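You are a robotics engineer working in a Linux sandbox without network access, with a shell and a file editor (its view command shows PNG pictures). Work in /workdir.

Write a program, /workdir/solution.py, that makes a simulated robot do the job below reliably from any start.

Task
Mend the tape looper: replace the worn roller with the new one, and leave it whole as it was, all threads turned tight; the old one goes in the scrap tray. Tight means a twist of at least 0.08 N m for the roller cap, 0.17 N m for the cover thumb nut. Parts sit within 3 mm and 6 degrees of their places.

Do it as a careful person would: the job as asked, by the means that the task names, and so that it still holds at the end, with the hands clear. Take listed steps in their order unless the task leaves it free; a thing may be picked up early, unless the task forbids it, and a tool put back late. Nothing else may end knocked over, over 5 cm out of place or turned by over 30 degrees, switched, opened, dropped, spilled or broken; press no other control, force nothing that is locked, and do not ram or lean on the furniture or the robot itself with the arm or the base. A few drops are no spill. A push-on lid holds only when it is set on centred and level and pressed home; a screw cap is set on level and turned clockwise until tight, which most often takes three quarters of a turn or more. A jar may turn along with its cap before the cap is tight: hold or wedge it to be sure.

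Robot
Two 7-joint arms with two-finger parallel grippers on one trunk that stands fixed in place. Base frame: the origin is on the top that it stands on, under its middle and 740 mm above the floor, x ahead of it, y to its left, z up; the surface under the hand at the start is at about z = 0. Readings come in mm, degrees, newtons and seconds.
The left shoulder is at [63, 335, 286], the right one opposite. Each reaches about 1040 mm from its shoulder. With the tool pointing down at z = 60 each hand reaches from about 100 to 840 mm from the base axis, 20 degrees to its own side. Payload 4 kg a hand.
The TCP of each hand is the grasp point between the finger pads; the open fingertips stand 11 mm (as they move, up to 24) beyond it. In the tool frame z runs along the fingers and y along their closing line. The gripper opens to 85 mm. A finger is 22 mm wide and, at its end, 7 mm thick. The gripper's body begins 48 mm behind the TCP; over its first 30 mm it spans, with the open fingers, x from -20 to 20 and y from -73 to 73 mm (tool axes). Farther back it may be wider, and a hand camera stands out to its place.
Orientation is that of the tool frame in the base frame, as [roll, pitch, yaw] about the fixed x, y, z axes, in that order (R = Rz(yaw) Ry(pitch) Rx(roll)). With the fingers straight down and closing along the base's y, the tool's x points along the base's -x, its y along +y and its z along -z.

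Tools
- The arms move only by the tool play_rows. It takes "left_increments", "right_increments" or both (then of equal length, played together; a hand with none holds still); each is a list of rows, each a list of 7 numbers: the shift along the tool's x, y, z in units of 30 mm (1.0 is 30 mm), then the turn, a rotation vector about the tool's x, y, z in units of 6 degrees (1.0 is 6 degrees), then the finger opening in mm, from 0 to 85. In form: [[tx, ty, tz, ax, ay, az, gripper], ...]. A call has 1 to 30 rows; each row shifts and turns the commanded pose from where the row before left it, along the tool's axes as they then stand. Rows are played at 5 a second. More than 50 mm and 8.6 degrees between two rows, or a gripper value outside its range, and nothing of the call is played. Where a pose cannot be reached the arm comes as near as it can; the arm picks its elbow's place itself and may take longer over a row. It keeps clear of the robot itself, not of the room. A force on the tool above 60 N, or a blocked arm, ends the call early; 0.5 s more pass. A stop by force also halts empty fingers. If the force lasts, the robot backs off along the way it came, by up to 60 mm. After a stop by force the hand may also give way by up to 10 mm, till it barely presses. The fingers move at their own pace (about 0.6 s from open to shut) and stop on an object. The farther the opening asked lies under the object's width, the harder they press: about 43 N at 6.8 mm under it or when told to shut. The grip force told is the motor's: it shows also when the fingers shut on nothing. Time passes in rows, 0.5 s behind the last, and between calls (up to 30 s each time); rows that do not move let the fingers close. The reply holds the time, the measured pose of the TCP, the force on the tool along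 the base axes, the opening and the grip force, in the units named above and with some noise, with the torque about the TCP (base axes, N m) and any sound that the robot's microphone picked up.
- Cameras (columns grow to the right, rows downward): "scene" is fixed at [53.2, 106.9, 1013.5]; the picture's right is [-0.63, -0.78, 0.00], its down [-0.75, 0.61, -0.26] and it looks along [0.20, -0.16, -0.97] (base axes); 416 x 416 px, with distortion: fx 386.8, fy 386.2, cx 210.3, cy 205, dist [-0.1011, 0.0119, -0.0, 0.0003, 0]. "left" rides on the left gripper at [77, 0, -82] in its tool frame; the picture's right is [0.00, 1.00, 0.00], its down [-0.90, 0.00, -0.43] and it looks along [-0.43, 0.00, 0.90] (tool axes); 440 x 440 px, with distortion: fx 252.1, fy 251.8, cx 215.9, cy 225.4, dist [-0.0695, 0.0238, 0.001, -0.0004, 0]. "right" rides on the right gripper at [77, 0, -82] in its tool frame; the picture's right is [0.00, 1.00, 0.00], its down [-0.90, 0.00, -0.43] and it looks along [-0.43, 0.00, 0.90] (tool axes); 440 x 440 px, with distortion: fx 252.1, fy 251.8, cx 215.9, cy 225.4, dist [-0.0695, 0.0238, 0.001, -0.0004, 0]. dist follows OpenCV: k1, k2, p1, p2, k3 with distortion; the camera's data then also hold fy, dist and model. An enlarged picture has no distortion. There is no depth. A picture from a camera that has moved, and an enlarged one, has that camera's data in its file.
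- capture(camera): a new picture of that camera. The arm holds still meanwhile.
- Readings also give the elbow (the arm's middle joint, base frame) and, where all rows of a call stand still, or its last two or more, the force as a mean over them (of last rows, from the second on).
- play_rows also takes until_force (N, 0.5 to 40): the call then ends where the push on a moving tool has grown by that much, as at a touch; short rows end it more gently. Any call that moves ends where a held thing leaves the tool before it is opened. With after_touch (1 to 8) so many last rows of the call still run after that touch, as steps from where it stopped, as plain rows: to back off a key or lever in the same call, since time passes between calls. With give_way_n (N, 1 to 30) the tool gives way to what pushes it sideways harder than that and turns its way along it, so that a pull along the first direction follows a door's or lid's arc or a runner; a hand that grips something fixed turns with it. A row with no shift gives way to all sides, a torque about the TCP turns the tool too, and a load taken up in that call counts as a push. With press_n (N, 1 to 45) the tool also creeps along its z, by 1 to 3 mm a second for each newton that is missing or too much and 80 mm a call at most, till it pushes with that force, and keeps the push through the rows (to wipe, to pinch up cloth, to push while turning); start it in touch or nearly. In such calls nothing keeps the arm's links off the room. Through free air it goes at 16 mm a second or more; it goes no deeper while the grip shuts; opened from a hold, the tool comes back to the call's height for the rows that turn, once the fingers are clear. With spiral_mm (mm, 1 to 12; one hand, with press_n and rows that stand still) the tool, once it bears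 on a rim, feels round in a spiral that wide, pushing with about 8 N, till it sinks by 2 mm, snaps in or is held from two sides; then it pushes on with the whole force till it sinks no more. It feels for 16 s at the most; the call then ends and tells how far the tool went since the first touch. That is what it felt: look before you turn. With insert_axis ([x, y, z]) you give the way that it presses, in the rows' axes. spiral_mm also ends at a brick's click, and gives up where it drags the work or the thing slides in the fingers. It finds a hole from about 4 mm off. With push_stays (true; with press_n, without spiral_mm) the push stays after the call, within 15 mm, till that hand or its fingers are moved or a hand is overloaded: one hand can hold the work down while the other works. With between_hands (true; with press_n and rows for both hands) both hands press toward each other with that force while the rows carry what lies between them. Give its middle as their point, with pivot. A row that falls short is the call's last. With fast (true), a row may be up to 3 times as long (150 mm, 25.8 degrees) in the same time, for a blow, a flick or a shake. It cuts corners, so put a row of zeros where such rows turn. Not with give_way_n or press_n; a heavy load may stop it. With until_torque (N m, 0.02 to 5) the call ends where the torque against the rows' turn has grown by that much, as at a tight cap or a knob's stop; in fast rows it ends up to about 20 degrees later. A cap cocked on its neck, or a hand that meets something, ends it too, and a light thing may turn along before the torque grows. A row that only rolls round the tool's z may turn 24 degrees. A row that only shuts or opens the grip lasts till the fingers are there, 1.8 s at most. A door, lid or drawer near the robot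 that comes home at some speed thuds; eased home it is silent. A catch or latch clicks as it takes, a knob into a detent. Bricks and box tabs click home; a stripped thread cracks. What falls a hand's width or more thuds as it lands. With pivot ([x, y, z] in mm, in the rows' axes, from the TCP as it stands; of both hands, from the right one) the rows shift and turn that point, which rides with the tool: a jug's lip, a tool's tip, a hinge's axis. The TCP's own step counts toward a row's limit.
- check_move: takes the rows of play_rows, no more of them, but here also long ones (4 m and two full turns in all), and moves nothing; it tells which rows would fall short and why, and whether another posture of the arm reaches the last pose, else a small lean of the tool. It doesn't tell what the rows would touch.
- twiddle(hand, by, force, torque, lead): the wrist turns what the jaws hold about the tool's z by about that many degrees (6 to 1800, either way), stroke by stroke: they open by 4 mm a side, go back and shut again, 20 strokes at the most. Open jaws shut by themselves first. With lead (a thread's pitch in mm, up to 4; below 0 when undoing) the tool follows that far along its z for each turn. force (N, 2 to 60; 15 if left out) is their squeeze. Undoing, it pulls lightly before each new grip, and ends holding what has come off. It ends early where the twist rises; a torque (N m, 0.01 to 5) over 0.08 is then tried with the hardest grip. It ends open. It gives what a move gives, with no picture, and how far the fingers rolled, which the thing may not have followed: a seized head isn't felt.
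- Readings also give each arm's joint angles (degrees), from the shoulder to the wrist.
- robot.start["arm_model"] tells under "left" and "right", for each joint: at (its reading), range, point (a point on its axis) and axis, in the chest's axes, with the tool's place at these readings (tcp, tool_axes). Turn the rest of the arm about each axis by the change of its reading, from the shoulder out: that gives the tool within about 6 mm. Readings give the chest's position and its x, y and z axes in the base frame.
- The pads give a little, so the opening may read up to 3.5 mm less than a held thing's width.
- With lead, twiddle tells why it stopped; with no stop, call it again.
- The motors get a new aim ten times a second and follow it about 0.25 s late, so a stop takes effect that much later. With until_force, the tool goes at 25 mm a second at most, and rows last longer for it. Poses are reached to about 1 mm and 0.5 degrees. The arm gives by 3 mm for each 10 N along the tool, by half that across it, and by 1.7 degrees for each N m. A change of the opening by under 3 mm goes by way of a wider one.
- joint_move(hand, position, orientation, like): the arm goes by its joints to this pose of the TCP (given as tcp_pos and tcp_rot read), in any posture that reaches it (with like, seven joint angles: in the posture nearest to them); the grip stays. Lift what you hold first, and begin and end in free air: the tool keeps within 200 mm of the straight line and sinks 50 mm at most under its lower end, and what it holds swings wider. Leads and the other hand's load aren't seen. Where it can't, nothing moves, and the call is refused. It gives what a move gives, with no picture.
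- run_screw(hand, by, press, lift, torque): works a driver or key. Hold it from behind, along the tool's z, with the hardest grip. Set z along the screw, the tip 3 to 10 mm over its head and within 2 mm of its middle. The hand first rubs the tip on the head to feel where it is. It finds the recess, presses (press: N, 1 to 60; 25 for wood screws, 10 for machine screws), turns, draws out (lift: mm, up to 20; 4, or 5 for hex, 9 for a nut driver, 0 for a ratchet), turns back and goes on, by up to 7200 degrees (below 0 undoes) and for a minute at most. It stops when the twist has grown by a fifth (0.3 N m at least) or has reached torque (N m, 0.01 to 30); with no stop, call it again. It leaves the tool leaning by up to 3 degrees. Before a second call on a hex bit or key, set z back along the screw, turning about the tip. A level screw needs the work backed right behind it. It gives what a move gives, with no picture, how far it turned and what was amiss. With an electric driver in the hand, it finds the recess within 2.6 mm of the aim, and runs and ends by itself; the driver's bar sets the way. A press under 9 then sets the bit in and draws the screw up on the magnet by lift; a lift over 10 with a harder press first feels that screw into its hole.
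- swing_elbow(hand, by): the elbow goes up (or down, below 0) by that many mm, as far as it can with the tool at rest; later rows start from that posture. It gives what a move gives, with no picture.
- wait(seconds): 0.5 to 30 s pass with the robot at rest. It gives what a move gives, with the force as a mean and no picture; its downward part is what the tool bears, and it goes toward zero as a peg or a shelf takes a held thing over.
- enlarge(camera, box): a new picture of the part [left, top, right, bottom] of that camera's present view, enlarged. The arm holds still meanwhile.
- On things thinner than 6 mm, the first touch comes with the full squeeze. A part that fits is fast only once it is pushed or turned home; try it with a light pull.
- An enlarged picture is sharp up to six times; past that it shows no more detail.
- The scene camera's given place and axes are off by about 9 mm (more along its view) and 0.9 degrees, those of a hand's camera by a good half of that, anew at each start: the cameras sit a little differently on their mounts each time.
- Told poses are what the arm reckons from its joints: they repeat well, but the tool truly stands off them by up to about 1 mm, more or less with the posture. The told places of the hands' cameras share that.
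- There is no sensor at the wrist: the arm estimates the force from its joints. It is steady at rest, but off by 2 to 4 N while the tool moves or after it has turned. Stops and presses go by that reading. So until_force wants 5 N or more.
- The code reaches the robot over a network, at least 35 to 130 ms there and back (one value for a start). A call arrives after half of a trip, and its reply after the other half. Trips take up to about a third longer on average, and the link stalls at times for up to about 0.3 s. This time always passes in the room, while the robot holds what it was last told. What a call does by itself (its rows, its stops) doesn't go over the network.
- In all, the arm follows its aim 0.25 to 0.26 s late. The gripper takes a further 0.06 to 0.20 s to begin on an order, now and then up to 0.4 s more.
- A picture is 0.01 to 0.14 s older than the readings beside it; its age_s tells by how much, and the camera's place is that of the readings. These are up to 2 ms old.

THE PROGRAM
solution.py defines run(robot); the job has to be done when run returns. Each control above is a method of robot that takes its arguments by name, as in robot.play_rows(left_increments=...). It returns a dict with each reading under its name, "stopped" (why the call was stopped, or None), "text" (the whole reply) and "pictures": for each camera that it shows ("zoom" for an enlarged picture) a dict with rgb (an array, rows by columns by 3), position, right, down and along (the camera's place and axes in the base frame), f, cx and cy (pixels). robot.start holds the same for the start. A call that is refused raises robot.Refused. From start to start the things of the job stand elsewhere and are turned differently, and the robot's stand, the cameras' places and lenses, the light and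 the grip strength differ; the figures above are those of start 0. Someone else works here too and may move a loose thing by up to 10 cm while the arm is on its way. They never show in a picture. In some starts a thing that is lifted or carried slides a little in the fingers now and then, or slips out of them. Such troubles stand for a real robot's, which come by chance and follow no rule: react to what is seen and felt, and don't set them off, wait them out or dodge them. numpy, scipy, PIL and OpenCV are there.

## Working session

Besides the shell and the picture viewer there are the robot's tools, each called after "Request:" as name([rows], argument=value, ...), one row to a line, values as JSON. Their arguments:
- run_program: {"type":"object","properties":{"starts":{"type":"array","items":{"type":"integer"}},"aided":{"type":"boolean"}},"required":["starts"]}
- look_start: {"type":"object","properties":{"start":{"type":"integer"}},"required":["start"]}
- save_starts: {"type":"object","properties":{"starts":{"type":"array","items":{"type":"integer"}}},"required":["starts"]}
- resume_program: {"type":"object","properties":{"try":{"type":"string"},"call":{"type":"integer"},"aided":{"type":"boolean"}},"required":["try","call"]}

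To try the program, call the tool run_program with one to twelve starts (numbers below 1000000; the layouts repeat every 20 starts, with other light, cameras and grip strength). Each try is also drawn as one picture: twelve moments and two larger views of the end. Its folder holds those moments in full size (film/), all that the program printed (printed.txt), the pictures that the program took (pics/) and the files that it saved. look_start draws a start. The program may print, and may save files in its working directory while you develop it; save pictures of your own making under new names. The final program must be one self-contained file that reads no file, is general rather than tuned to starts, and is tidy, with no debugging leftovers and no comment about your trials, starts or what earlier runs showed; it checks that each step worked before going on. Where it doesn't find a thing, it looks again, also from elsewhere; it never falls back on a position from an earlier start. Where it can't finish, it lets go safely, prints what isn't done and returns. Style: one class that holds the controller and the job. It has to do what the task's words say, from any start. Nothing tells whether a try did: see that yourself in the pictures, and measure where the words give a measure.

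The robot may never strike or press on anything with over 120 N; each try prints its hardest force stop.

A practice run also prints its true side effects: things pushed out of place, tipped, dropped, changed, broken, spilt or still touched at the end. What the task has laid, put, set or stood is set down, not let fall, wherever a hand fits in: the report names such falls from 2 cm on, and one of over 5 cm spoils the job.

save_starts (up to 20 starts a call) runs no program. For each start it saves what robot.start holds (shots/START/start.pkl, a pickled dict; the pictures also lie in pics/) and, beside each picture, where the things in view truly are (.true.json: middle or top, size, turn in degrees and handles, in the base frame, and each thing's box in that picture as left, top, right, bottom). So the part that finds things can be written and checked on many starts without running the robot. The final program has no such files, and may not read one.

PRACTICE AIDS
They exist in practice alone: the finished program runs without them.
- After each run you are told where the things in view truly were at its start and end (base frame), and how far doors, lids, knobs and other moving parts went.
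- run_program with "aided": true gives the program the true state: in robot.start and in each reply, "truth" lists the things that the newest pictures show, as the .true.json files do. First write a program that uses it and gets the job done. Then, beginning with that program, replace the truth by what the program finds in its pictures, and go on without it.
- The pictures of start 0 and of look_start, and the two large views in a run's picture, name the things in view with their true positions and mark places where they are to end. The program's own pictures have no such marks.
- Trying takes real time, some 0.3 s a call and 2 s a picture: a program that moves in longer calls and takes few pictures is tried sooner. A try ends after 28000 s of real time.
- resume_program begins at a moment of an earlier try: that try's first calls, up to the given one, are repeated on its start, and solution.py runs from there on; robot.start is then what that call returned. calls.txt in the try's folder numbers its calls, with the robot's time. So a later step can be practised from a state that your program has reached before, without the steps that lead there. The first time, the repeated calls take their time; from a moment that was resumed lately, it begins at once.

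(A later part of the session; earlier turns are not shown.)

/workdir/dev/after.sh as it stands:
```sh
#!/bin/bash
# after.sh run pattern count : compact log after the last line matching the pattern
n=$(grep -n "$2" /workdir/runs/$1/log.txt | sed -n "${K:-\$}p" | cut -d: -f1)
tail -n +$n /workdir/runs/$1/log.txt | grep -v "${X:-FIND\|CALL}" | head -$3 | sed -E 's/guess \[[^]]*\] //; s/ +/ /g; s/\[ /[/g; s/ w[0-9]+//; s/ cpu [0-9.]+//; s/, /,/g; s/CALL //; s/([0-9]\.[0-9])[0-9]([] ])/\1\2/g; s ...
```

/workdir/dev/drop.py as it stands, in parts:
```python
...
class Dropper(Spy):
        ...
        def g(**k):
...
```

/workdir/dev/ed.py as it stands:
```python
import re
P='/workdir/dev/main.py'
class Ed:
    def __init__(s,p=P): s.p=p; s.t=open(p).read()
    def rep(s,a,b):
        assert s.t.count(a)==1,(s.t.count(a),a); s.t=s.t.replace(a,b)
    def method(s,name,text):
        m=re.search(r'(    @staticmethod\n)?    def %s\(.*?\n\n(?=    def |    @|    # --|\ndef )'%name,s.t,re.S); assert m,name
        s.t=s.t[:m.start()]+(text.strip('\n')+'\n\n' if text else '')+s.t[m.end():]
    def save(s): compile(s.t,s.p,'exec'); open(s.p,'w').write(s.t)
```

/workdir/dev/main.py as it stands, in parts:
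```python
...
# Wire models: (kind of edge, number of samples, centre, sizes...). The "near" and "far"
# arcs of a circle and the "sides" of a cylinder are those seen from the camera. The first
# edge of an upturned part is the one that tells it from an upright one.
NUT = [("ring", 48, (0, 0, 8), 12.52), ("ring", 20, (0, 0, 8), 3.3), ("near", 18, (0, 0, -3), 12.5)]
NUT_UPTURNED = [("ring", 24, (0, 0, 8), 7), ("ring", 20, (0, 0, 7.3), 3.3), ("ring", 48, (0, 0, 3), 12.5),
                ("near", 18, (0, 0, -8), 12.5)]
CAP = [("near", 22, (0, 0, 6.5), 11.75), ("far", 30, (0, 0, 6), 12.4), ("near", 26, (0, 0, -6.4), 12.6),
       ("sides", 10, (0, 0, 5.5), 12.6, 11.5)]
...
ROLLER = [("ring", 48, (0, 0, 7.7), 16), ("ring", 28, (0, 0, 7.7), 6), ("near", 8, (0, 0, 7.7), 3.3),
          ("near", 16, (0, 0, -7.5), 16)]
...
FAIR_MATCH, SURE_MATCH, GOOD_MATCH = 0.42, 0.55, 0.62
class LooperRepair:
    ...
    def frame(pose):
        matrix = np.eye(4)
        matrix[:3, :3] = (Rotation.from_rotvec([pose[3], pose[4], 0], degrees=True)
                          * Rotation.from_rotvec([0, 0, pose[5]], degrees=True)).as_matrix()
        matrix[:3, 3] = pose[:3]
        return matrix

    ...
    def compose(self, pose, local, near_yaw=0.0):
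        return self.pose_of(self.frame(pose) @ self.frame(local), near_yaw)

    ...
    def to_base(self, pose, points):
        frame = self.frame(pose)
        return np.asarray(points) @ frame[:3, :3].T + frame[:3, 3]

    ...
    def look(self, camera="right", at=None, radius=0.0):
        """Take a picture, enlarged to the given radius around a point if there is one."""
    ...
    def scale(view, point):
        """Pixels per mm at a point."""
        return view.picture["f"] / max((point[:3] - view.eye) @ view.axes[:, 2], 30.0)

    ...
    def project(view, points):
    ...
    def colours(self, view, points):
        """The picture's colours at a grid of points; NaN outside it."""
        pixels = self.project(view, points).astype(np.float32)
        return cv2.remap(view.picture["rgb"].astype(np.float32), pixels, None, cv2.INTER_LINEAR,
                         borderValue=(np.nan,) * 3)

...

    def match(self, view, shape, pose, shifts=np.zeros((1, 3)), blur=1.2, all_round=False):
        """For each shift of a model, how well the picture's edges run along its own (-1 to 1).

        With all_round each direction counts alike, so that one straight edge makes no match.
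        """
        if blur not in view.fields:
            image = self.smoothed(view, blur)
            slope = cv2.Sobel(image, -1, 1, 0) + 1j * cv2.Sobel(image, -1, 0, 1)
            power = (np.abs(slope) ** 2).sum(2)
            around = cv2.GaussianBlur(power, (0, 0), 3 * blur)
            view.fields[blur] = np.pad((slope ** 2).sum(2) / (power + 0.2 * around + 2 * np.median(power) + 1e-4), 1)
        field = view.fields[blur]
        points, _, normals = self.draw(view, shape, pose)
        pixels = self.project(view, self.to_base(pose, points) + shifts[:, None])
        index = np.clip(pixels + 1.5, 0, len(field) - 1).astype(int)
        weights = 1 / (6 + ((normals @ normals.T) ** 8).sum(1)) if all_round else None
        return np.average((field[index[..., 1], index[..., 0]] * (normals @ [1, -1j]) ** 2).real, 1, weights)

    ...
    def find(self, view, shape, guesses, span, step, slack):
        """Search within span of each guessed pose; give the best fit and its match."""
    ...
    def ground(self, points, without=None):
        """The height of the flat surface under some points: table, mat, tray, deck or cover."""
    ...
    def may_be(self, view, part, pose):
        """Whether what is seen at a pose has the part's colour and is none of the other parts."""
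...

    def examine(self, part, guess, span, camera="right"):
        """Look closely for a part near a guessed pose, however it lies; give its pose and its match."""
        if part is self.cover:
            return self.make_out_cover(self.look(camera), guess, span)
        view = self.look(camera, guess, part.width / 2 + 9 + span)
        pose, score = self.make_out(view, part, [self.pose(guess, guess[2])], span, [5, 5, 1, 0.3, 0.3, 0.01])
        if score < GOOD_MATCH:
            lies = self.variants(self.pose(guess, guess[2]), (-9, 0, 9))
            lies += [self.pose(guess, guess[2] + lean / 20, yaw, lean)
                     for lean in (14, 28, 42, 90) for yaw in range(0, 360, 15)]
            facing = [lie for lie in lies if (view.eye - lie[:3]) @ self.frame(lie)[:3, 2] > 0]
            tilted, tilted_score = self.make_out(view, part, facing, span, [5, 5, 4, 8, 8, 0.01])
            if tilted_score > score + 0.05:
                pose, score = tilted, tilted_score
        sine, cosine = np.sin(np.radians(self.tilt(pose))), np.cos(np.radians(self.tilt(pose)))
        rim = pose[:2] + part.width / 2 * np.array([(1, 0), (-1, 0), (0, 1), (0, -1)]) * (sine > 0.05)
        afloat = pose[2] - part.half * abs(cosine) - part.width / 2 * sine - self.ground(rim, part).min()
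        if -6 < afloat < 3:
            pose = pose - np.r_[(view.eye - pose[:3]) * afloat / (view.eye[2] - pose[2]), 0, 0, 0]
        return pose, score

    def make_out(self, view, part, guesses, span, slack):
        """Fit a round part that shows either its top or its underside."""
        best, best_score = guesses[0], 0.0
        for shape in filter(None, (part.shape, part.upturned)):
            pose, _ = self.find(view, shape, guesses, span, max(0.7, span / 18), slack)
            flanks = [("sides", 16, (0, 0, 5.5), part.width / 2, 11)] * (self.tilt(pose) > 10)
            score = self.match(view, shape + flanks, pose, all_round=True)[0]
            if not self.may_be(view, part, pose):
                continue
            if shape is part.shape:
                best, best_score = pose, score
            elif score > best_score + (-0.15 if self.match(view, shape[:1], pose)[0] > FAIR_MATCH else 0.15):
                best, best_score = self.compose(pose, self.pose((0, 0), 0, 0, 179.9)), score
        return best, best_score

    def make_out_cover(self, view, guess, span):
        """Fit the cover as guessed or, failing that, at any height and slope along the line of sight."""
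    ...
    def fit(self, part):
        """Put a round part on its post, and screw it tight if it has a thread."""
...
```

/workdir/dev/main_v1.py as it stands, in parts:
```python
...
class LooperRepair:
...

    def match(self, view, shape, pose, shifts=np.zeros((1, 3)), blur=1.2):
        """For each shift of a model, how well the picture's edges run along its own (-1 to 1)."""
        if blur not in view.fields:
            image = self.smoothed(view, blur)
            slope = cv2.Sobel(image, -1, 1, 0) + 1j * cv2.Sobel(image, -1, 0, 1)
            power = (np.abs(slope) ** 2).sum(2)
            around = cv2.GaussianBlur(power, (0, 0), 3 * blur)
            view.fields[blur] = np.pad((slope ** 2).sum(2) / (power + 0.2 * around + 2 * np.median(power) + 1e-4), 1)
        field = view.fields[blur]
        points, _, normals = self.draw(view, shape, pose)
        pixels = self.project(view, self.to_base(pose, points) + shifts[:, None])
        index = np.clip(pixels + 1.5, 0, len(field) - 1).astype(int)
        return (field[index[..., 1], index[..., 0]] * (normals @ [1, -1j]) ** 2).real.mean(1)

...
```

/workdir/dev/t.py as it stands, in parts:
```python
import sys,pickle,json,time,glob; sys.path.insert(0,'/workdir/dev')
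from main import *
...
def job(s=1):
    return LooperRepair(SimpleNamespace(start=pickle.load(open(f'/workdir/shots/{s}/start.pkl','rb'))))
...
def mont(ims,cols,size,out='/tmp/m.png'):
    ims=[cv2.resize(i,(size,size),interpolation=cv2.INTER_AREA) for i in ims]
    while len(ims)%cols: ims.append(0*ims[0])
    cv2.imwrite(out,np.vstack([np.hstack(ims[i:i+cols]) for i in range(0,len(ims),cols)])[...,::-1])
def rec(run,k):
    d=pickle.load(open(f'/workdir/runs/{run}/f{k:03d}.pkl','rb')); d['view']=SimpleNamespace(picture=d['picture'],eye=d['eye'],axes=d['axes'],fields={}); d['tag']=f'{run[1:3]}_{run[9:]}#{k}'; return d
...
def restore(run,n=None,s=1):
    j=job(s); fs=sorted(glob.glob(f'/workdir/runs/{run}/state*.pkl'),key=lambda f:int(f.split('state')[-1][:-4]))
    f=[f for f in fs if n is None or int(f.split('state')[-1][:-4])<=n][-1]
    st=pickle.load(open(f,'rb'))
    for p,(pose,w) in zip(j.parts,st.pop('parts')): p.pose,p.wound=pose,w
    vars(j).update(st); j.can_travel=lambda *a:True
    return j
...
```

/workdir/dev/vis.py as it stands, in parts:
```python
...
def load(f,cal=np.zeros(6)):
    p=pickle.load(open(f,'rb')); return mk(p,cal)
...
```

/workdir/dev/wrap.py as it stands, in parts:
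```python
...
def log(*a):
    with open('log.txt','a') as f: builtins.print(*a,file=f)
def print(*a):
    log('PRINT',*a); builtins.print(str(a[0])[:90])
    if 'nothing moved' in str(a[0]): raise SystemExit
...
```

View /tmp/m.png

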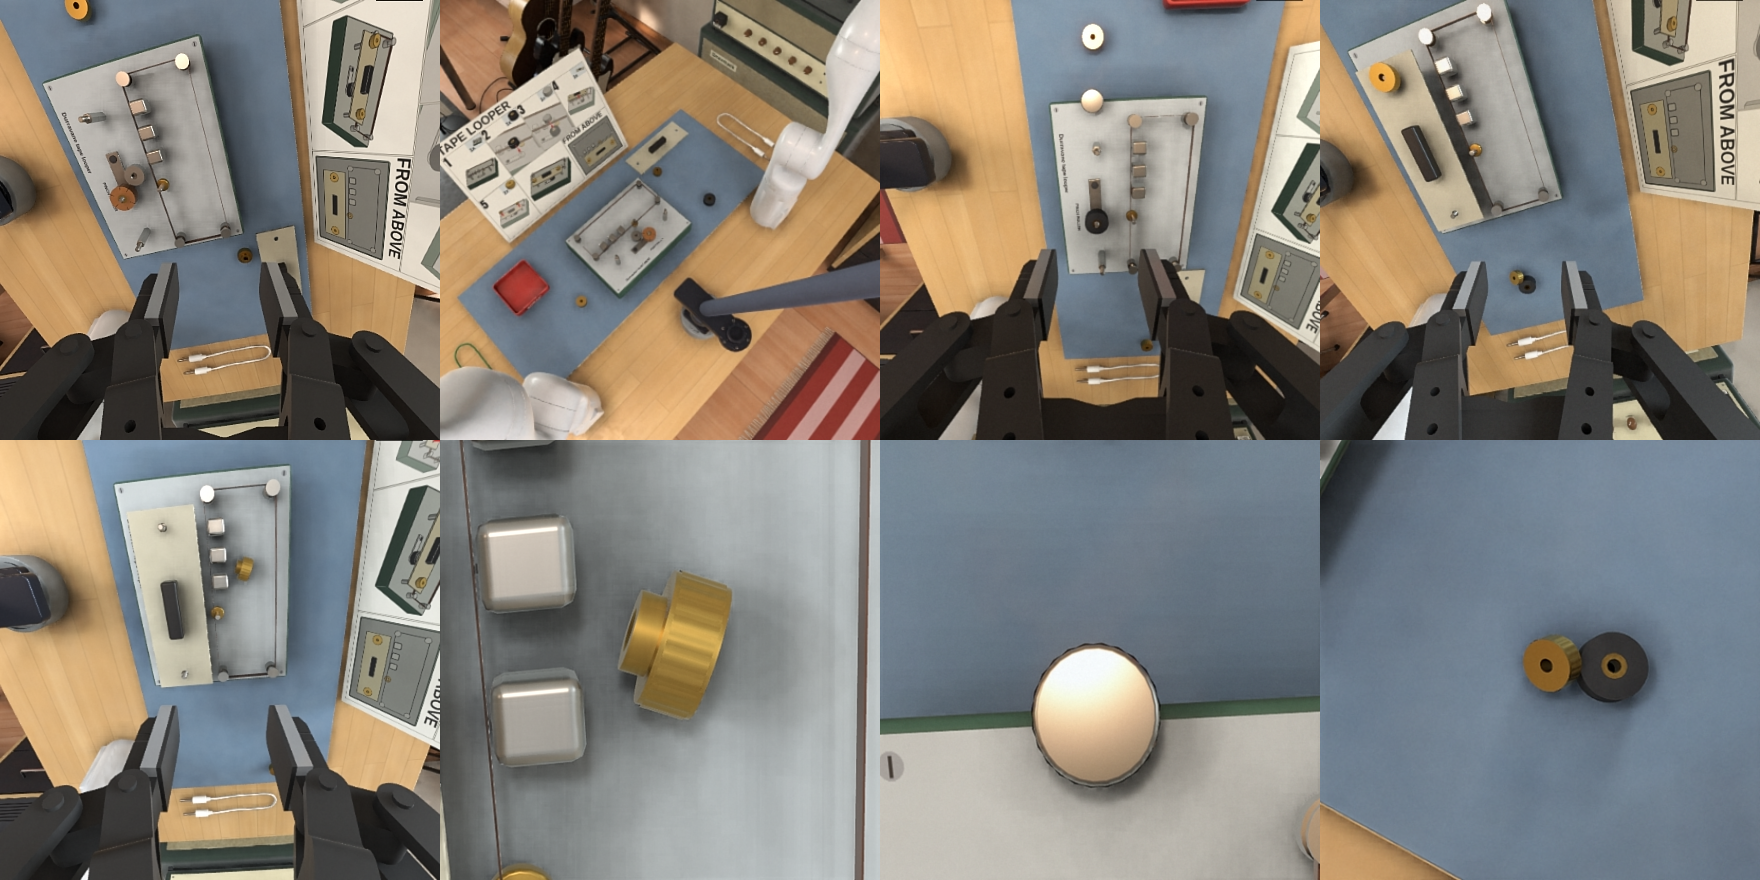

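```bash
cd /workdir && for s in 0 1; do echo == $s; grep "STEP\|PRINT" runs/012_start$s/log.txt | cut -c1-75 | sed -E 's/ t [0-9.]+ .*//' | uniq -c | head -32; done; echo; dev/after.sh 012_start8 DROP 30 | grep -v " 0\.[0-4][0-9]$"
```

```text
== 0
      1 4 STEP survey
      1 22 STEP upset new roller
      1 86 STEP right new roller
      1 147 STEP upset right thumb nut
      1 PRINT Setback: the arm was stopped (stopped in row 2 (right hand): the arm 
      1 PRINT Setback: the arm was stopped (stopped in row 3 (right hand): the arm 
      8 PRINT Setback: the arm was stopped (stopped in row 7 (right hand): the arm 
      1 443 STEP right right thumb nut
      1 466 STEP upset right thumb nut
     10 PRINT Setback: the arm was stopped (stopped in row 7 (right hand): the arm 
      1 709 STEP right right thumb nut
      1 732 STEP upset right thumb nut
     10 PRINT Setback: the arm was stopped (stopped in row 7 (right hand): the arm 
      1 983 STEP right right thumb nut
      1 1006 STEP take_off left thumb nut
      1 1072 STEP take_off cover
      1 1094 STEP upset roller cap
      1 PRINT Setback: the arm was stopped (stopped in row 3 (right hand): the arm 
      1 1168 STEP right roller cap
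      2 PRINT Setback: the arm was stopped (stopped in row 7 (right hand): the arm 
      2 PRINT Setback: the arm was stopped (stopped in row 6 (right hand): the arm 
      2 PRINT Setback: the arm was stopped (stopped in row 5 (right hand): the arm 
      1 PRINT Setback: the arm was stopped (stopped in row 7 (right hand): the arm 
      1 PRINT Setback: the arm was stopped (stopped in row 8 (right hand): the arm 
      2 PRINT Setback: the arm was stopped (stopped in row 7 (right hand): the arm 
      1 1452 STEP upset roller cap
      1 PRINT Setback: the arm was stopped (stopped in row 6 (right hand): the arm 
      2 PRINT Setback: the arm was stopped (stopped in row 7 (right hand): the arm 
      1 PRINT Setback: the arm was stopped (stopped in row 8 (right hand): the arm 
      1 PRINT Setback: the arm was stopped (stopped in row 7 (right hand): the arm 
      1 1715 STEP right roller cap
      1 1794 STEP upset roller cap
== 1
      1 4 STEP survey
      1 22 STEP upset new roller
      7 PRINT Setback: the arm was stopped (stopped in row 7 (right hand): the arm 
      1 PRINT Setback: the arm was stopped (stopped in row 2 (right hand): the arm 
      2 PRINT Setback: the arm was stopped (stopped in row 7 (right hand): the arm 
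      1 278 STEP right new roller
      1 299 STEP upset right thumb nut
      1 PRINT Setback: the arm fell short of its aim.
      1 403 STEP right right thumb nut
      1 426 STEP upset right thumb nut
      1 528 STEP right right thumb nut
      1 621 STEP upset right thumb nut
      1 671 STEP right right thumb nut
      1 727 STEP take_off left thumb nut
      1 792 STEP take_off cover
     10 PRINT Setback: there is no room to put the cover down.
      1 824 STEP upset roller cap
      2 PRINT Setback: the roller cap was not found where the hand can get at it.
      1 PRINT Setback: the arm was stopped (stopped in row 3 (right hand): the arm 
      7 PRINT Setback: the roller cap was not found where the hand can get at it.
      1 1726 STEP right roller cap
      3 PRINT Setback: the roller cap was not found where the hand can get at it.
      1 PRINT Setback: the arm was stopped (stopped in row 4 (right hand): the forc
      6 PRINT Setback: the roller cap was not found where the hand can get at it.
      1 2528 STEP upset roller cap
      9 PRINT Setback: the roller cap was not found where the hand can get at it.
      1 PRINT Setback: the arm was stopped (stopped in row 4 (right hand): the forc
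      1 3406 STEP right roller cap
     10 PRINT Setback: the roller cap was not found where the hand can get at it.
      1 4367 STEP upset roller cap
      2 PRINT Setback: the roller cap was not found where the hand can get at it.
      1 PRINT Setback: the arm was stopped (stopped in row 5 (right hand): the forc

527 DROP left 
PRINT Setback: the left  left the fingers.
532 SPOTS [153. 111. 8.] [369. -12. 66.] [288. -207. 17.] [150. -87. 8.] [414. -117. 17.] [411. 39. 17.] [288. -300. 17.]
533 EXAM left  right [151.7 111.5 8.0 0.0 -0. -0. ] 0.67
543 EXAM left  right [149.3 113.5 8.0 0.1 0.0 0. ] 0.59
553 HELD left  [-0.0 0. -20.0 0.2 0.2 64.5 ] -> [1.8 -0.0 -25.1 -0.1 0.0 64.5 ]
567 EXAM left  right [236.5 122.1 17.0 0.2 0.0 0. ] 0.67
576 HELD left  [-0.7 0. -19.1 -0.0 0.2 75.2 ] -> [2.0 -0.1 -24.5 0.0 -0.1 75.2]
590 EXAM left  right [307.1 245.1 17.0 0.1 -0.0 0. ] 0.65
599 HELD left  [0.7 0. -19.7 0.2 0.1 90. ] -> [3.0 0.2 -24.7 0.3 -0.0 90. ]
613 EXAM left  right [305.8 246.5 17.0 0.1 -0.0 0. ] 0.65
622 HELD left  [0.5 0. -20.1 0.1 0.1 90.1 ] -> [3.2 0.0 -25.0 0.1 0.0 90.1 ]
PRINT Setback: the left  does not sit square in the fingers.
637 EXAM left  right [305.9 249.4 17.0 0.1 -0.0 0. ] 0.64
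645 HELD left  [-0.3 0. -19.5 0.1 0.1 90.5 ] -> [2.2 0.4 -24.3 0.5 0.0 90.5 ]
651 HELD left  [2.2 0.4 -24.3 0.5 0.0 90.5 ] -> [1.1 -0.9 -24.3 0.5 0.0 90.5 ]
658 HELD left  [1.1 -0.9 -24.3 0.5 0.0 90.5 ] -> [1.2 -0.7 -24.1 0.4 0.0 90.5 ]
665 HELD left  [1.2 -0.7 -24.1 0.4 0.0 90.5 ] -> [1.5 -0.6 -24.1 0.4 0.0 90.5 ]
PRINT Setback: the left  does not slide on.
670 HELD left  [1.5 -0.6 -24.1 0.4 0.0 90.5 ] -> [1.4 -0.6 -24.1 0.4 0.0 90.5 ]
675 HELD left  [1.4 -0.6 -24.1 0.4 0.0 90.5 ] -> [1.1 -0.4 -24.1 0.4 0.0 90.5 ]
681 HELD left  [1.1 -0.4 -24.1 0.4 0.0 90.5 ] -> [1.3 -0.8 -24.0 0.4 0.0 90.5 ]
686 HELD left  [1.3 -0.8 -24.0 0.4 0.0 90.5 ] -> [1.2 -0.6 -24.2 0.4 0.0 90.5 ]
PRINT Setback: the left  does not slide on.
```

```bash
cd /workdir && cat > dev/mkset.py <<'E'
from t import *
import re,collections
NAME={'NUT':'cover thumb nut','CAP':'roller cap','ROLLER':'roller'}
out=[]
for run in sorted(sum([glob.glob(f'/workdir/runs/{p}') for p in sys.argv[2:]],[])):
    run=run.split('/')[-1]; seen=collections.Counter()
    for l in open(f'/workdir/runs/{run}/log.txt'):
        m=re.match(r'(\d+) FIND (\d+) (make_out|examine) (NUT|CAP|ROLLER) 1 ',l)
        if not m or int(m.group(1))>1900: continue
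        d=rec(run,int(m.group(2))); g=d['args'][0][0]; d['run']=run; d['n']=int(m.group(1)); v=d.pop('view')
        ray=(g[:3]-v.eye)/np.linalg.norm(g[:3]-v.eye)
        tr=[t for t in d['truth'] or [] if t['name'].endswith(NAME[d['shape']]) and np.linalg.norm(np.cross(np.array(t['centre'])-v.eye,ray))<d['args'][1]+6]
        d['true']=tr[0] if tr else None; d['dist']=np.linalg.norm(g[:3]-v.eye)
        key=(d['shape'],tuple((g[:2]//12)),tuple(v.eye//40),tr and tr[0]['tilt']//10 or 0); seen[key]+=1
        if seen[key]==1: out.append(d)
pickle.dump(out,open(sys.argv[1],'wb'))
c=collections.Counter((d['shape'],None if not d['true'] else round(d['true']['tilt']/45)*45,'near' if d['dist']<220 else 'far') for d in out)
print(sorted(c.items(),key=str))
E
python3 dev/mkset.py /tmp/set.pkl '012_*' 011_start16 011_start8; python3 - <<'E'
import sys,re; sys.path.insert(0,'/workdir/dev')
from t import *
D=[d for d in pickle.load(open('/tmp/set.pkl','rb')) if d['true'] and d['true']['tilt']>60]
D.sort(key=lambda d:(d['shape'],d['true']['tilt']))
print(len(D))
ims=[]
j=job()
for d in D[:40]:
    v=SimpleNamespace(picture=d['picture'],eye=d['eye'],axes=d['axes']); c=np.array(d['true']['centre']); u=j.project(v,c); h=int(24*j.scale(v,c))
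    im=cv2.resize(cv2.getRectSubPix(d['picture']['rgb'],(2*h,2*h),tuple(u)),(200,200)); cv2.putText(im,d['tag']+' %d'%d['true']['tilt'],(2,12),0,.45,(255,0,255),1); ims.append(im)
mont(ims,8,200)
E
```

```text
[(('CAP', 0, 'far'), 3), (('CAP', 0, 'near'), 14), (('CAP', 90, 'far'), 1), (('CAP', 90, 'near'), 9), (('CAP', None, 'far'), 366), (('CAP', None, 'near'), 91), (('NUT', 0, 'far'), 8), (('NUT', 0, 'near'), 49), (('NUT', 180, 'far'), 3), (('NUT', 180, 'near'), 12), (('NUT', 45, 'far'), 4), (('NUT', 90, 'far'), 6), (('NUT', 90, 'near'), 5), (('NUT', None, 'far'), 184), (('NUT', None, 'near'), 18), (('ROLLER', 0, 'far'), 16), (('ROLLER', 0, 'near'), 39), (('ROLLER', 45, 'far'), 9), (('ROLLER', 45, 'near'), 2), (('ROLLER', 90, 'near'), 2), (('ROLLER', None, 'far'), 146), (('ROLLER', None, 'near'), 14)]
38
```

View /tmp/m.png

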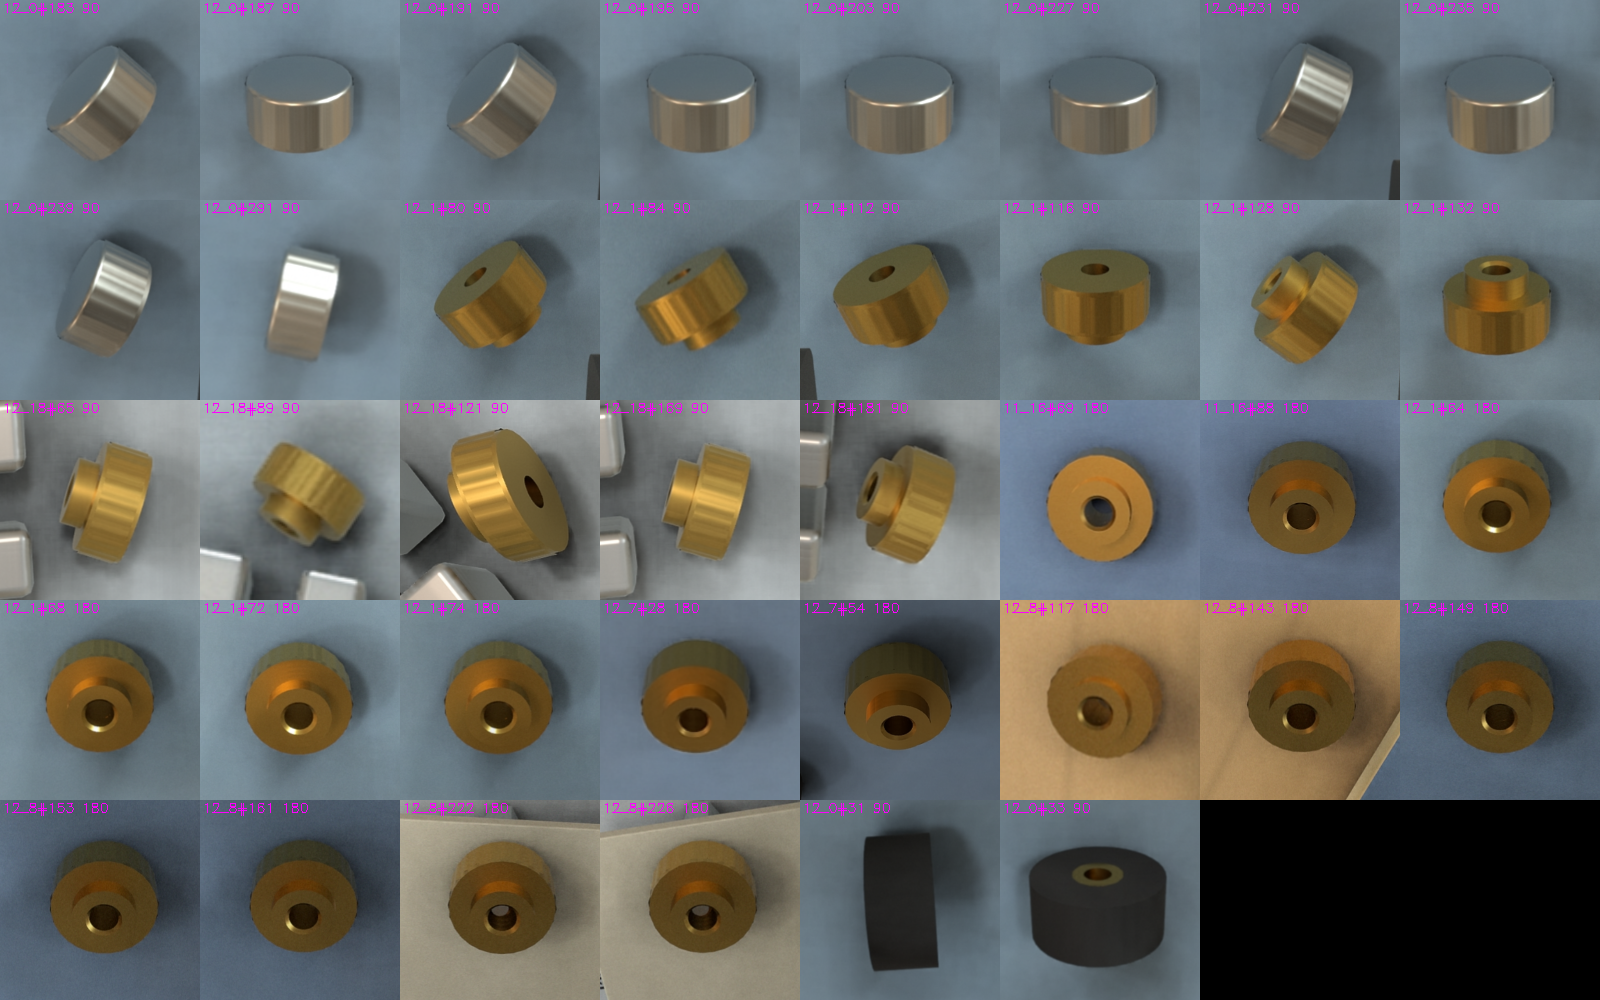

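```bash
cd /workdir && python3 - <<'E'
import sys; sys.path.insert(0,'dev')
from ed import Ed
e=Ed()
e.rep('''# arcs of a circle and the "sides" of a cylinder are those seen from the camera. The first
# edge of an upturned part is the one that tells it from an upright one.
''','''# arcs of a circle and the "sides" of a cylinder are those seen from the camera.
''')
e.rep('''NUT_UPTURNED = [("ring", 24, (0, 0, 8), 7), ("ring", 20, (0, 0, 7.3), 3.3), ("ring", 48, (0, 0, 3), 12.5),
                ("near", 18, (0, 0, -8), 12.5)]''','''NUT_UPTURNED = [("ring", 20, (0, 0, 7.2), 3.3), ("ring", 16, (0, 0, 8), 7), ("ring", 48, (0, 0, 3), 12.5),
                ("near", 18, (0, 0, -8), 12.5)]''')
e.method('examine','''
    def examine(self, part, guess, span, camera="right"):
        """Look closely for a part near a guessed pose, however it lies; give its pose and its match."""
        if part is self.cover:
            return self.make_out_cover(self.look(camera), guess, span)
        view = self.look(camera, guess, part.width / 2 + 9 + span)
        level = self.pose(guess, guess[2] - self.height(part, guess) + part.half)
        trials = [([level], [5, 5, 1, 0.3, 0.3, 0.01])]
        for leans in ((0, 14, 28, 42), (90,)):
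            lies = [self.pose(level, level[2] + 5, yaw, lean) for lean in leans for yaw in range(0, 360, 15)]
            facing = [lie for lie in lies if (view.eye - lie[:3]) @ self.frame(lie)[:3, 2] > -20]
            trials.append((facing, [5, 5, 4, 8, 8, 0.01]))
        best, best_score = guess, 0.0
        for guesses, slack in trials:
            if best_score < GOOD_MATCH:
                fits = [self.make_out(view, part, shape, guesses, span, slack)
                        for shape in (part.shape, part.upturned) if shape]
                pose, score = max(fits, key=lambda fit: fit[1])
                if score > best_score + 0.05:
                    best, best_score = pose, score
        afloat = self.afloat(part, best)
        if afloat < 3:
            best = best - np.r_[(view.eye - best[:3]) * afloat / (view.eye[2] - best[2]), 0, 0, 0]
        return best, best_score

    def height(self, part, pose):
        """How far the middle of a round part is above its lowest point."""
        tilt = np.radians(self.tilt(pose))
        return part.half * abs(np.cos(tilt)) + part.width / 2 * np.sin(tilt)

    def afloat(self, part, pose):
        """How far a round part at a pose would be above the surface under it."""
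        rim = pose[:2] + part.width / 2 * np.array([(1, 0), (-1, 0), (0, 1), (0, -1)]) * (5 < self.tilt(pose) < 175)
        return pose[2] - self.height(part, pose) - self.ground(rim, part).min()
''')
e.method('make_out','''
    def make_out(self, view, part, shape, guesses, span, slack):
        """Fit a round part that shows its top or its underside, and rate how believable the fit is."""
        flanks = [("sides", 16, (0, 0, 3 if shape is NUT_UPTURNED else part.half - 0.5), part.width / 2, 11)]
        pose, _ = self.find(view, shape + flanks * (len(guesses) > 1), guesses, span, max(0.7, span / 18), slack)
        score = self.match(view, shape + flanks * (self.tilt(pose) > 10), pose)[0]
        if self.tilt(pose) > 50:
            score = min(score, self.match(view, flanks, pose)[0] + 0.1)
        if shape is part.upturned:
            score += 0.2 * (self.match(view, shape[:1], pose)[0] - 0.3)
            pose = self.compose(pose, self.pose((0, 0), 0, 0, 179.9))
        doubt = np.linalg.norm(view.eye - pose[:3]) / 120
        score -= 0.04 * np.clip(-self.afloat(part, pose) - doubt, 0, 5)
        score -= 0.04 * np.clip(self.afloat(part, pose) - doubt, 0, 3) * (shape is part.upturned)
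        return pose, score * self.may_be(view, part, pose)
''')
e.rep('''shifts=np.zeros((1, 3)), blur=1.2, all_round=False):
        """For each shift of a model, how well the picture's edges run along its own (-1 to 1).

        With all_round each direction counts alike, so that one straight edge makes no match.
''','''shifts=np.zeros((1, 3)), blur=1.2):
        """For each shift of a model, how well the picture's edges run along its own (-1 to 1).

        Each direction counts about alike, so that one straight edge makes no match.
''')
e.rep(" ** 8).sum(1)) if all_round else None"," ** 8).sum(1))")
e.save()
E
cat > dev/t_exam.py <<'E'
from t import *
import multiprocessing as mp, collections, os
D=pickle.load(open(sys.argv[1],'rb')); step=int(sys.argv[2])
sel=[d for d in D if d['true'] and d['true']['tilt']>3]+[d for d in D if d['true'] and d['true']['tilt']<=3][::2]+[d for d in D if not d['true']][::step]
def one(i):
    d=sel[i]; j=restore(d['run'],d['n'])
    part={'NUT':j.nuts[0],'CAP':j.cap,'ROLLER':j.worn if d['true'] and 'worn' in d['true']['name'] else j.new}[d['shape']]
    if d['true']:
        for p in j.parts:
            if p is not j.cover: p.pose=None
    v=SimpleNamespace(picture=d['picture'],eye=d['eye'],axes=d['axes'],fields={}); j.look=lambda *a:v
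    g=d['args'][0][0].copy()
    if d['true'] and d['true']['tilt']==90 and d['dist']<220 and g[2]-j.ground(g)>part.half+2: g[4]=90
    t=time.process_time(); p,s=j.examine(part,g,d['args'][1]); return p,s,time.process_time()-t
if __name__=='__main__':
    cv2.setNumThreads(1)
    with mp.Pool(2) as P: R=P.map(one,range(len(sel)),4)
    G=collections.defaultdict(list); j=job()
    for d,(p,s,t) in zip(sel,R):
        if d['true']:
            bad=abs(j.tilt(p)-d['true']['tilt'])>7 or np.linalg.norm(p[:3]-d['true']['centre'])>(3 if d['dist']<220 else 7)
            G[d['shape'],round(d['true']['tilt']/45)*45].append('%.2f'%s+(f"!{d['tag']}:{j.tilt(p):.0f},{np.linalg.norm(p[:3]-d['true']['centre']):.0f}" if bad else ''))
        elif s>.4: G[d['shape'],'neg'].append(f"{s:.2f}!{d['tag']}:{j.tilt(p):.0f}")
    for k,v in G.items():
        v=sorted(v); print(k,len(v),*[x for i,x in enumerate(v) if '!' in x or i<4 or i==len(v)-1])
    print('cpu',np.mean([r[2] for r in R]))
E
OMP_NUM_THREADS=1 timeout 570 python3 dev/t_exam.py /tmp/set.pkl 8
```

```text
('NUT', 180) 15 0.58!12_8#222:180,4 0.74 0.75 0.77 0.94
('ROLLER', 45) 11 0.36!11_8#70:90,16 0.40!11_8#154:90,18 0.46!11_8#28:94,90 0.70 0.89
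('ROLLER', 90) 2 0.88 0.91
('CAP', 90) 10 0.56 0.61 0.62!12_0#195:28,3 0.62!12_0#227:28,3 0.62!12_0#291:17,8 0.75
('NUT', 90) 11 0.52 0.61 0.61 0.65 0.83
('NUT', 45) 4 0.64 0.65!12_9#76:180,6 0.85 0.87
('ROLLER', 0) 27 0.41!12_15#77:90,10 0.72 0.77 0.83 0.92
('NUT', 0) 28 0.80 0.80 0.81 0.82 0.90
('CAP', 0) 10 0.59 0.64 0.65!11_16#39:1,4 0.66!12_15#144:42,40 0.74!12_15#246:22,40 0.77
('CAP', 'neg') 30 0.40!12_1#1527:90 0.40!12_1#208:167 0.41!12_16#152:46 0.41!12_7#360:40 0.43!12_15#176:136 0.43!12_7#504:132 0.44!12_1#2050:92 0.44!12_16#184:14 0.44!12_7#844:136 0.46!12_16#246:90 0.46!12_7#128:90 0.47!12_1#779:137 0.49!12_16#1108:90 0.50!12_0#303:90 0.50!12_1#489:90 0.50!12_15#210:144 0.50!12_7#160:90 0.51!12_7#404:91 0.53!12_7#556:91 0.55!12_7#192:86 0.55!12_7#64:90 0.56!12_7#268:91 0.59!12_16#764:90 0.60!12_1#304:133 0.62!12_7#224:137 0.63!12_1#272:132 0.66!12_15#120:90 0.66!12_15#278:134 0.66!12_16#1256:137 0.70!12_16#620:174
('NUT', 'neg') 4 0.43!12_18#213:143 0.50!12_18#261:34 0.50!12_18#349:34 0.54!12_12#80:46
cpu 1.4243751411674204
```

```bash
cd /workdir && cat >> dev/t.py <<'E'
def tags(ts,cols=8,size=220):
    ims=[]
    for t in ts.split():
        a,k=t.split('#'); r,s=a.split('_'); im=rec(f'0{r}_start{s}',int(k))['picture']['rgb'].copy(); cv2.putText(im,t,(4,26),0,1,(255,0,255),2); ims.append(im)
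    mont(ims,cols,size)
E
python3 - <<'E'
import sys,re; sys.path.insert(0,'/workdir/dev')
from t import *
tags('11_8#70 11_8#154 11_8#28 12_9#76 12_15#77 11_16#39 12_7#404 12_7#556 12_7#192 12_7#64 12_7#268 12_16#764 12_1#304 12_7#224 12_1#272 12_15#120 12_15#278 12_16#1256 12_16#620 12_18#261 12_12#80',7,230)
E
```

```text
(no output)
```

View /tmp/m.png

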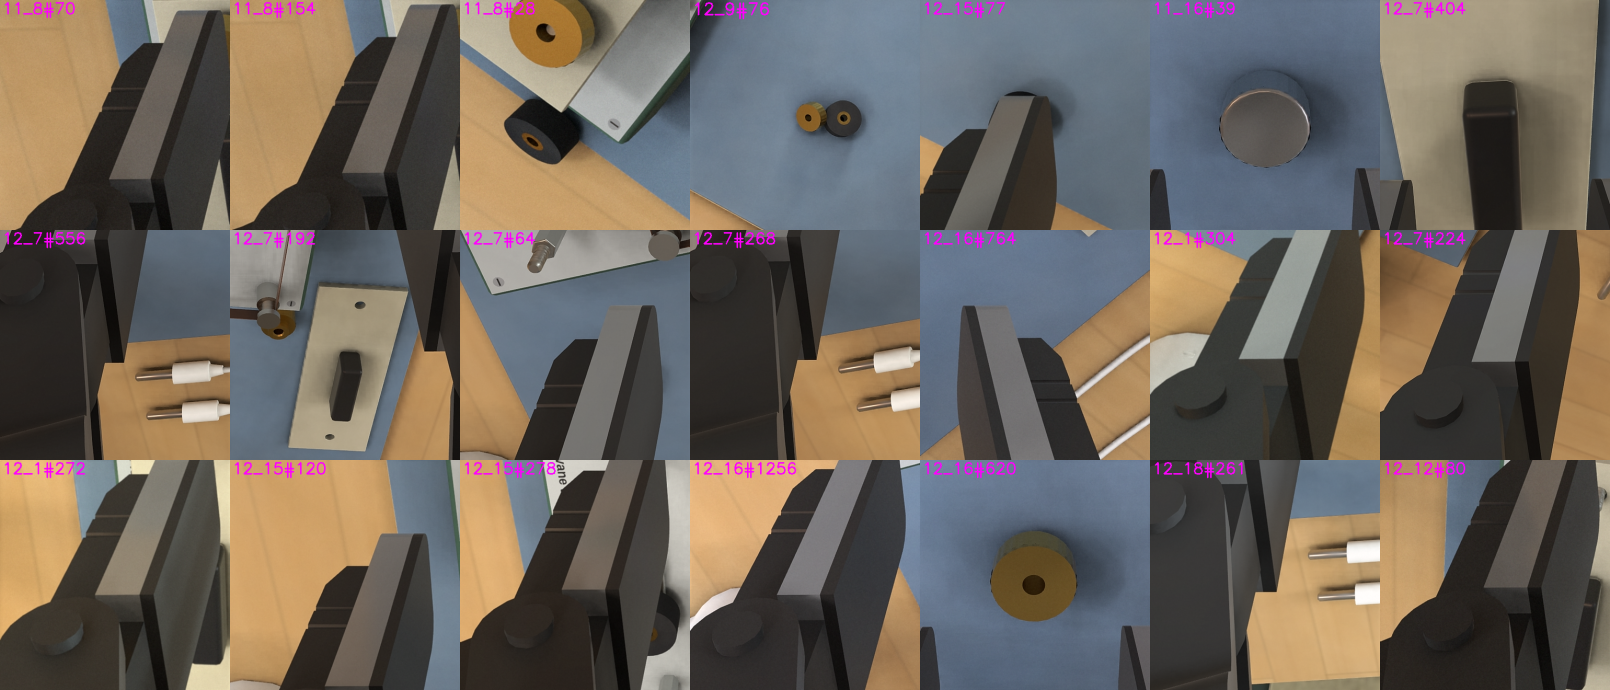

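```bash
cd /workdir && python3 - <<'E'
import sys,re,collections; sys.path.insert(0,'/workdir/dev')
from t import *
j=job(); G=collections.defaultdict(list)
def col(v,part,pose):
    a=np.linspace(0,2*np.pi,24); face=np.c_[np.cos(a),np.sin(a),0*a]*.35*part.width+[0,0,part.half/2]
    r,g,b=np.median(np.nan_to_num(j.colours(v,j.to_base(pose,face)[None])[0]),0)+8; return np.log(r/b),np.log(g/b),(r+g+b)/3
for f in glob.glob('runs/0[01]*/log.txt'):
    run=f.split('/')[1]
    if run<'008': continue
    for l in open(f):
        m=re.match(r'(\d+) FIND (\d+) (\w+) (NUT|CAP|ROLLER) \d+ .*score (0\.[6-9]\d).*\[\(',l)
        if not m or int(m.group(1))>1200: continue
        d=rec(run,int(m.group(2)))
        tr=[t for t in d['truth'] if 'centre' in t and np.linalg.norm(t['centre']-d['pose'][:3])<5]
        if tr: G[tr[0]['name']].append(col(d['view'],j.new if d['shape']=='ROLLER' else j.cap,d['pose']))
for k,v in G.items(): print(k,len(v),*np.percentile(v,[0,2,10,50,90,98,100],axis=0).T,sep='\n  ')
d=rec('011_start16',39); print(d['pose'],d['args'],[t for t in d['truth'] if 'cap' in t['name']]); print(j.find(d['view'],CAP,*d['args']))
E
```

```text
cover thumb nut
  626
  [0.39 0.57 0.87 1.02 1.15 1.24 1.28]
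  [0.37 0.51 0.67 0.75 0.83 0.89 0.96]
  [ 48.31  57.54  64.5   80.81 148.86 217.53 233.79]
new roller
  343
  [-0.08 -0.04 -0.    0.06  0.13  0.19  0.57]
  [-0.09 -0.04 -0.02  0.03  0.08  0.13  0.46]
  [19.74 20.6  27.8  41.13 52.44 60.54 65.26]
roller cap
  86
  [-0.18 -0.02  0.05  0.13  0.23  0.27  0.32]
  [-0.07  0.    0.04  0.09  0.15  0.17  0.2 ]
  [ 58.42  58.9   65.39  87.2  108.57 142.23 246.02]
worn roller
  35
  [0.76 0.77 0.81 0.89 0.96 1.   1.02]
  [0.4  0.41 0.43 0.48 0.52 0.54 0.55]
  [ 40.59  40.6   43.04  92.79 117.44 134.58 149.09]
[264.62 183.34  16.88   0.12  -0.05   0.  ] ([array([264.3, 183.1,  15.5,  -0. ,   0. ,   0. ])], 12, 0.7, [5, 5, 1, 0.3, 0.3, 0.01]) [{'name': 'roller cap', 'centre': [264.0, 183.0, 16.0], 'size': [25.0, 25.0, 13.0], 'yaw': -125.0, 'tilt': 0, 'foot_top_z': [9.0, 22.0]}]
(array([264.62, 183.34,  16.88,   0.12,  -0.05,   0.  ]), np.float64(0.5809019120328349))
```

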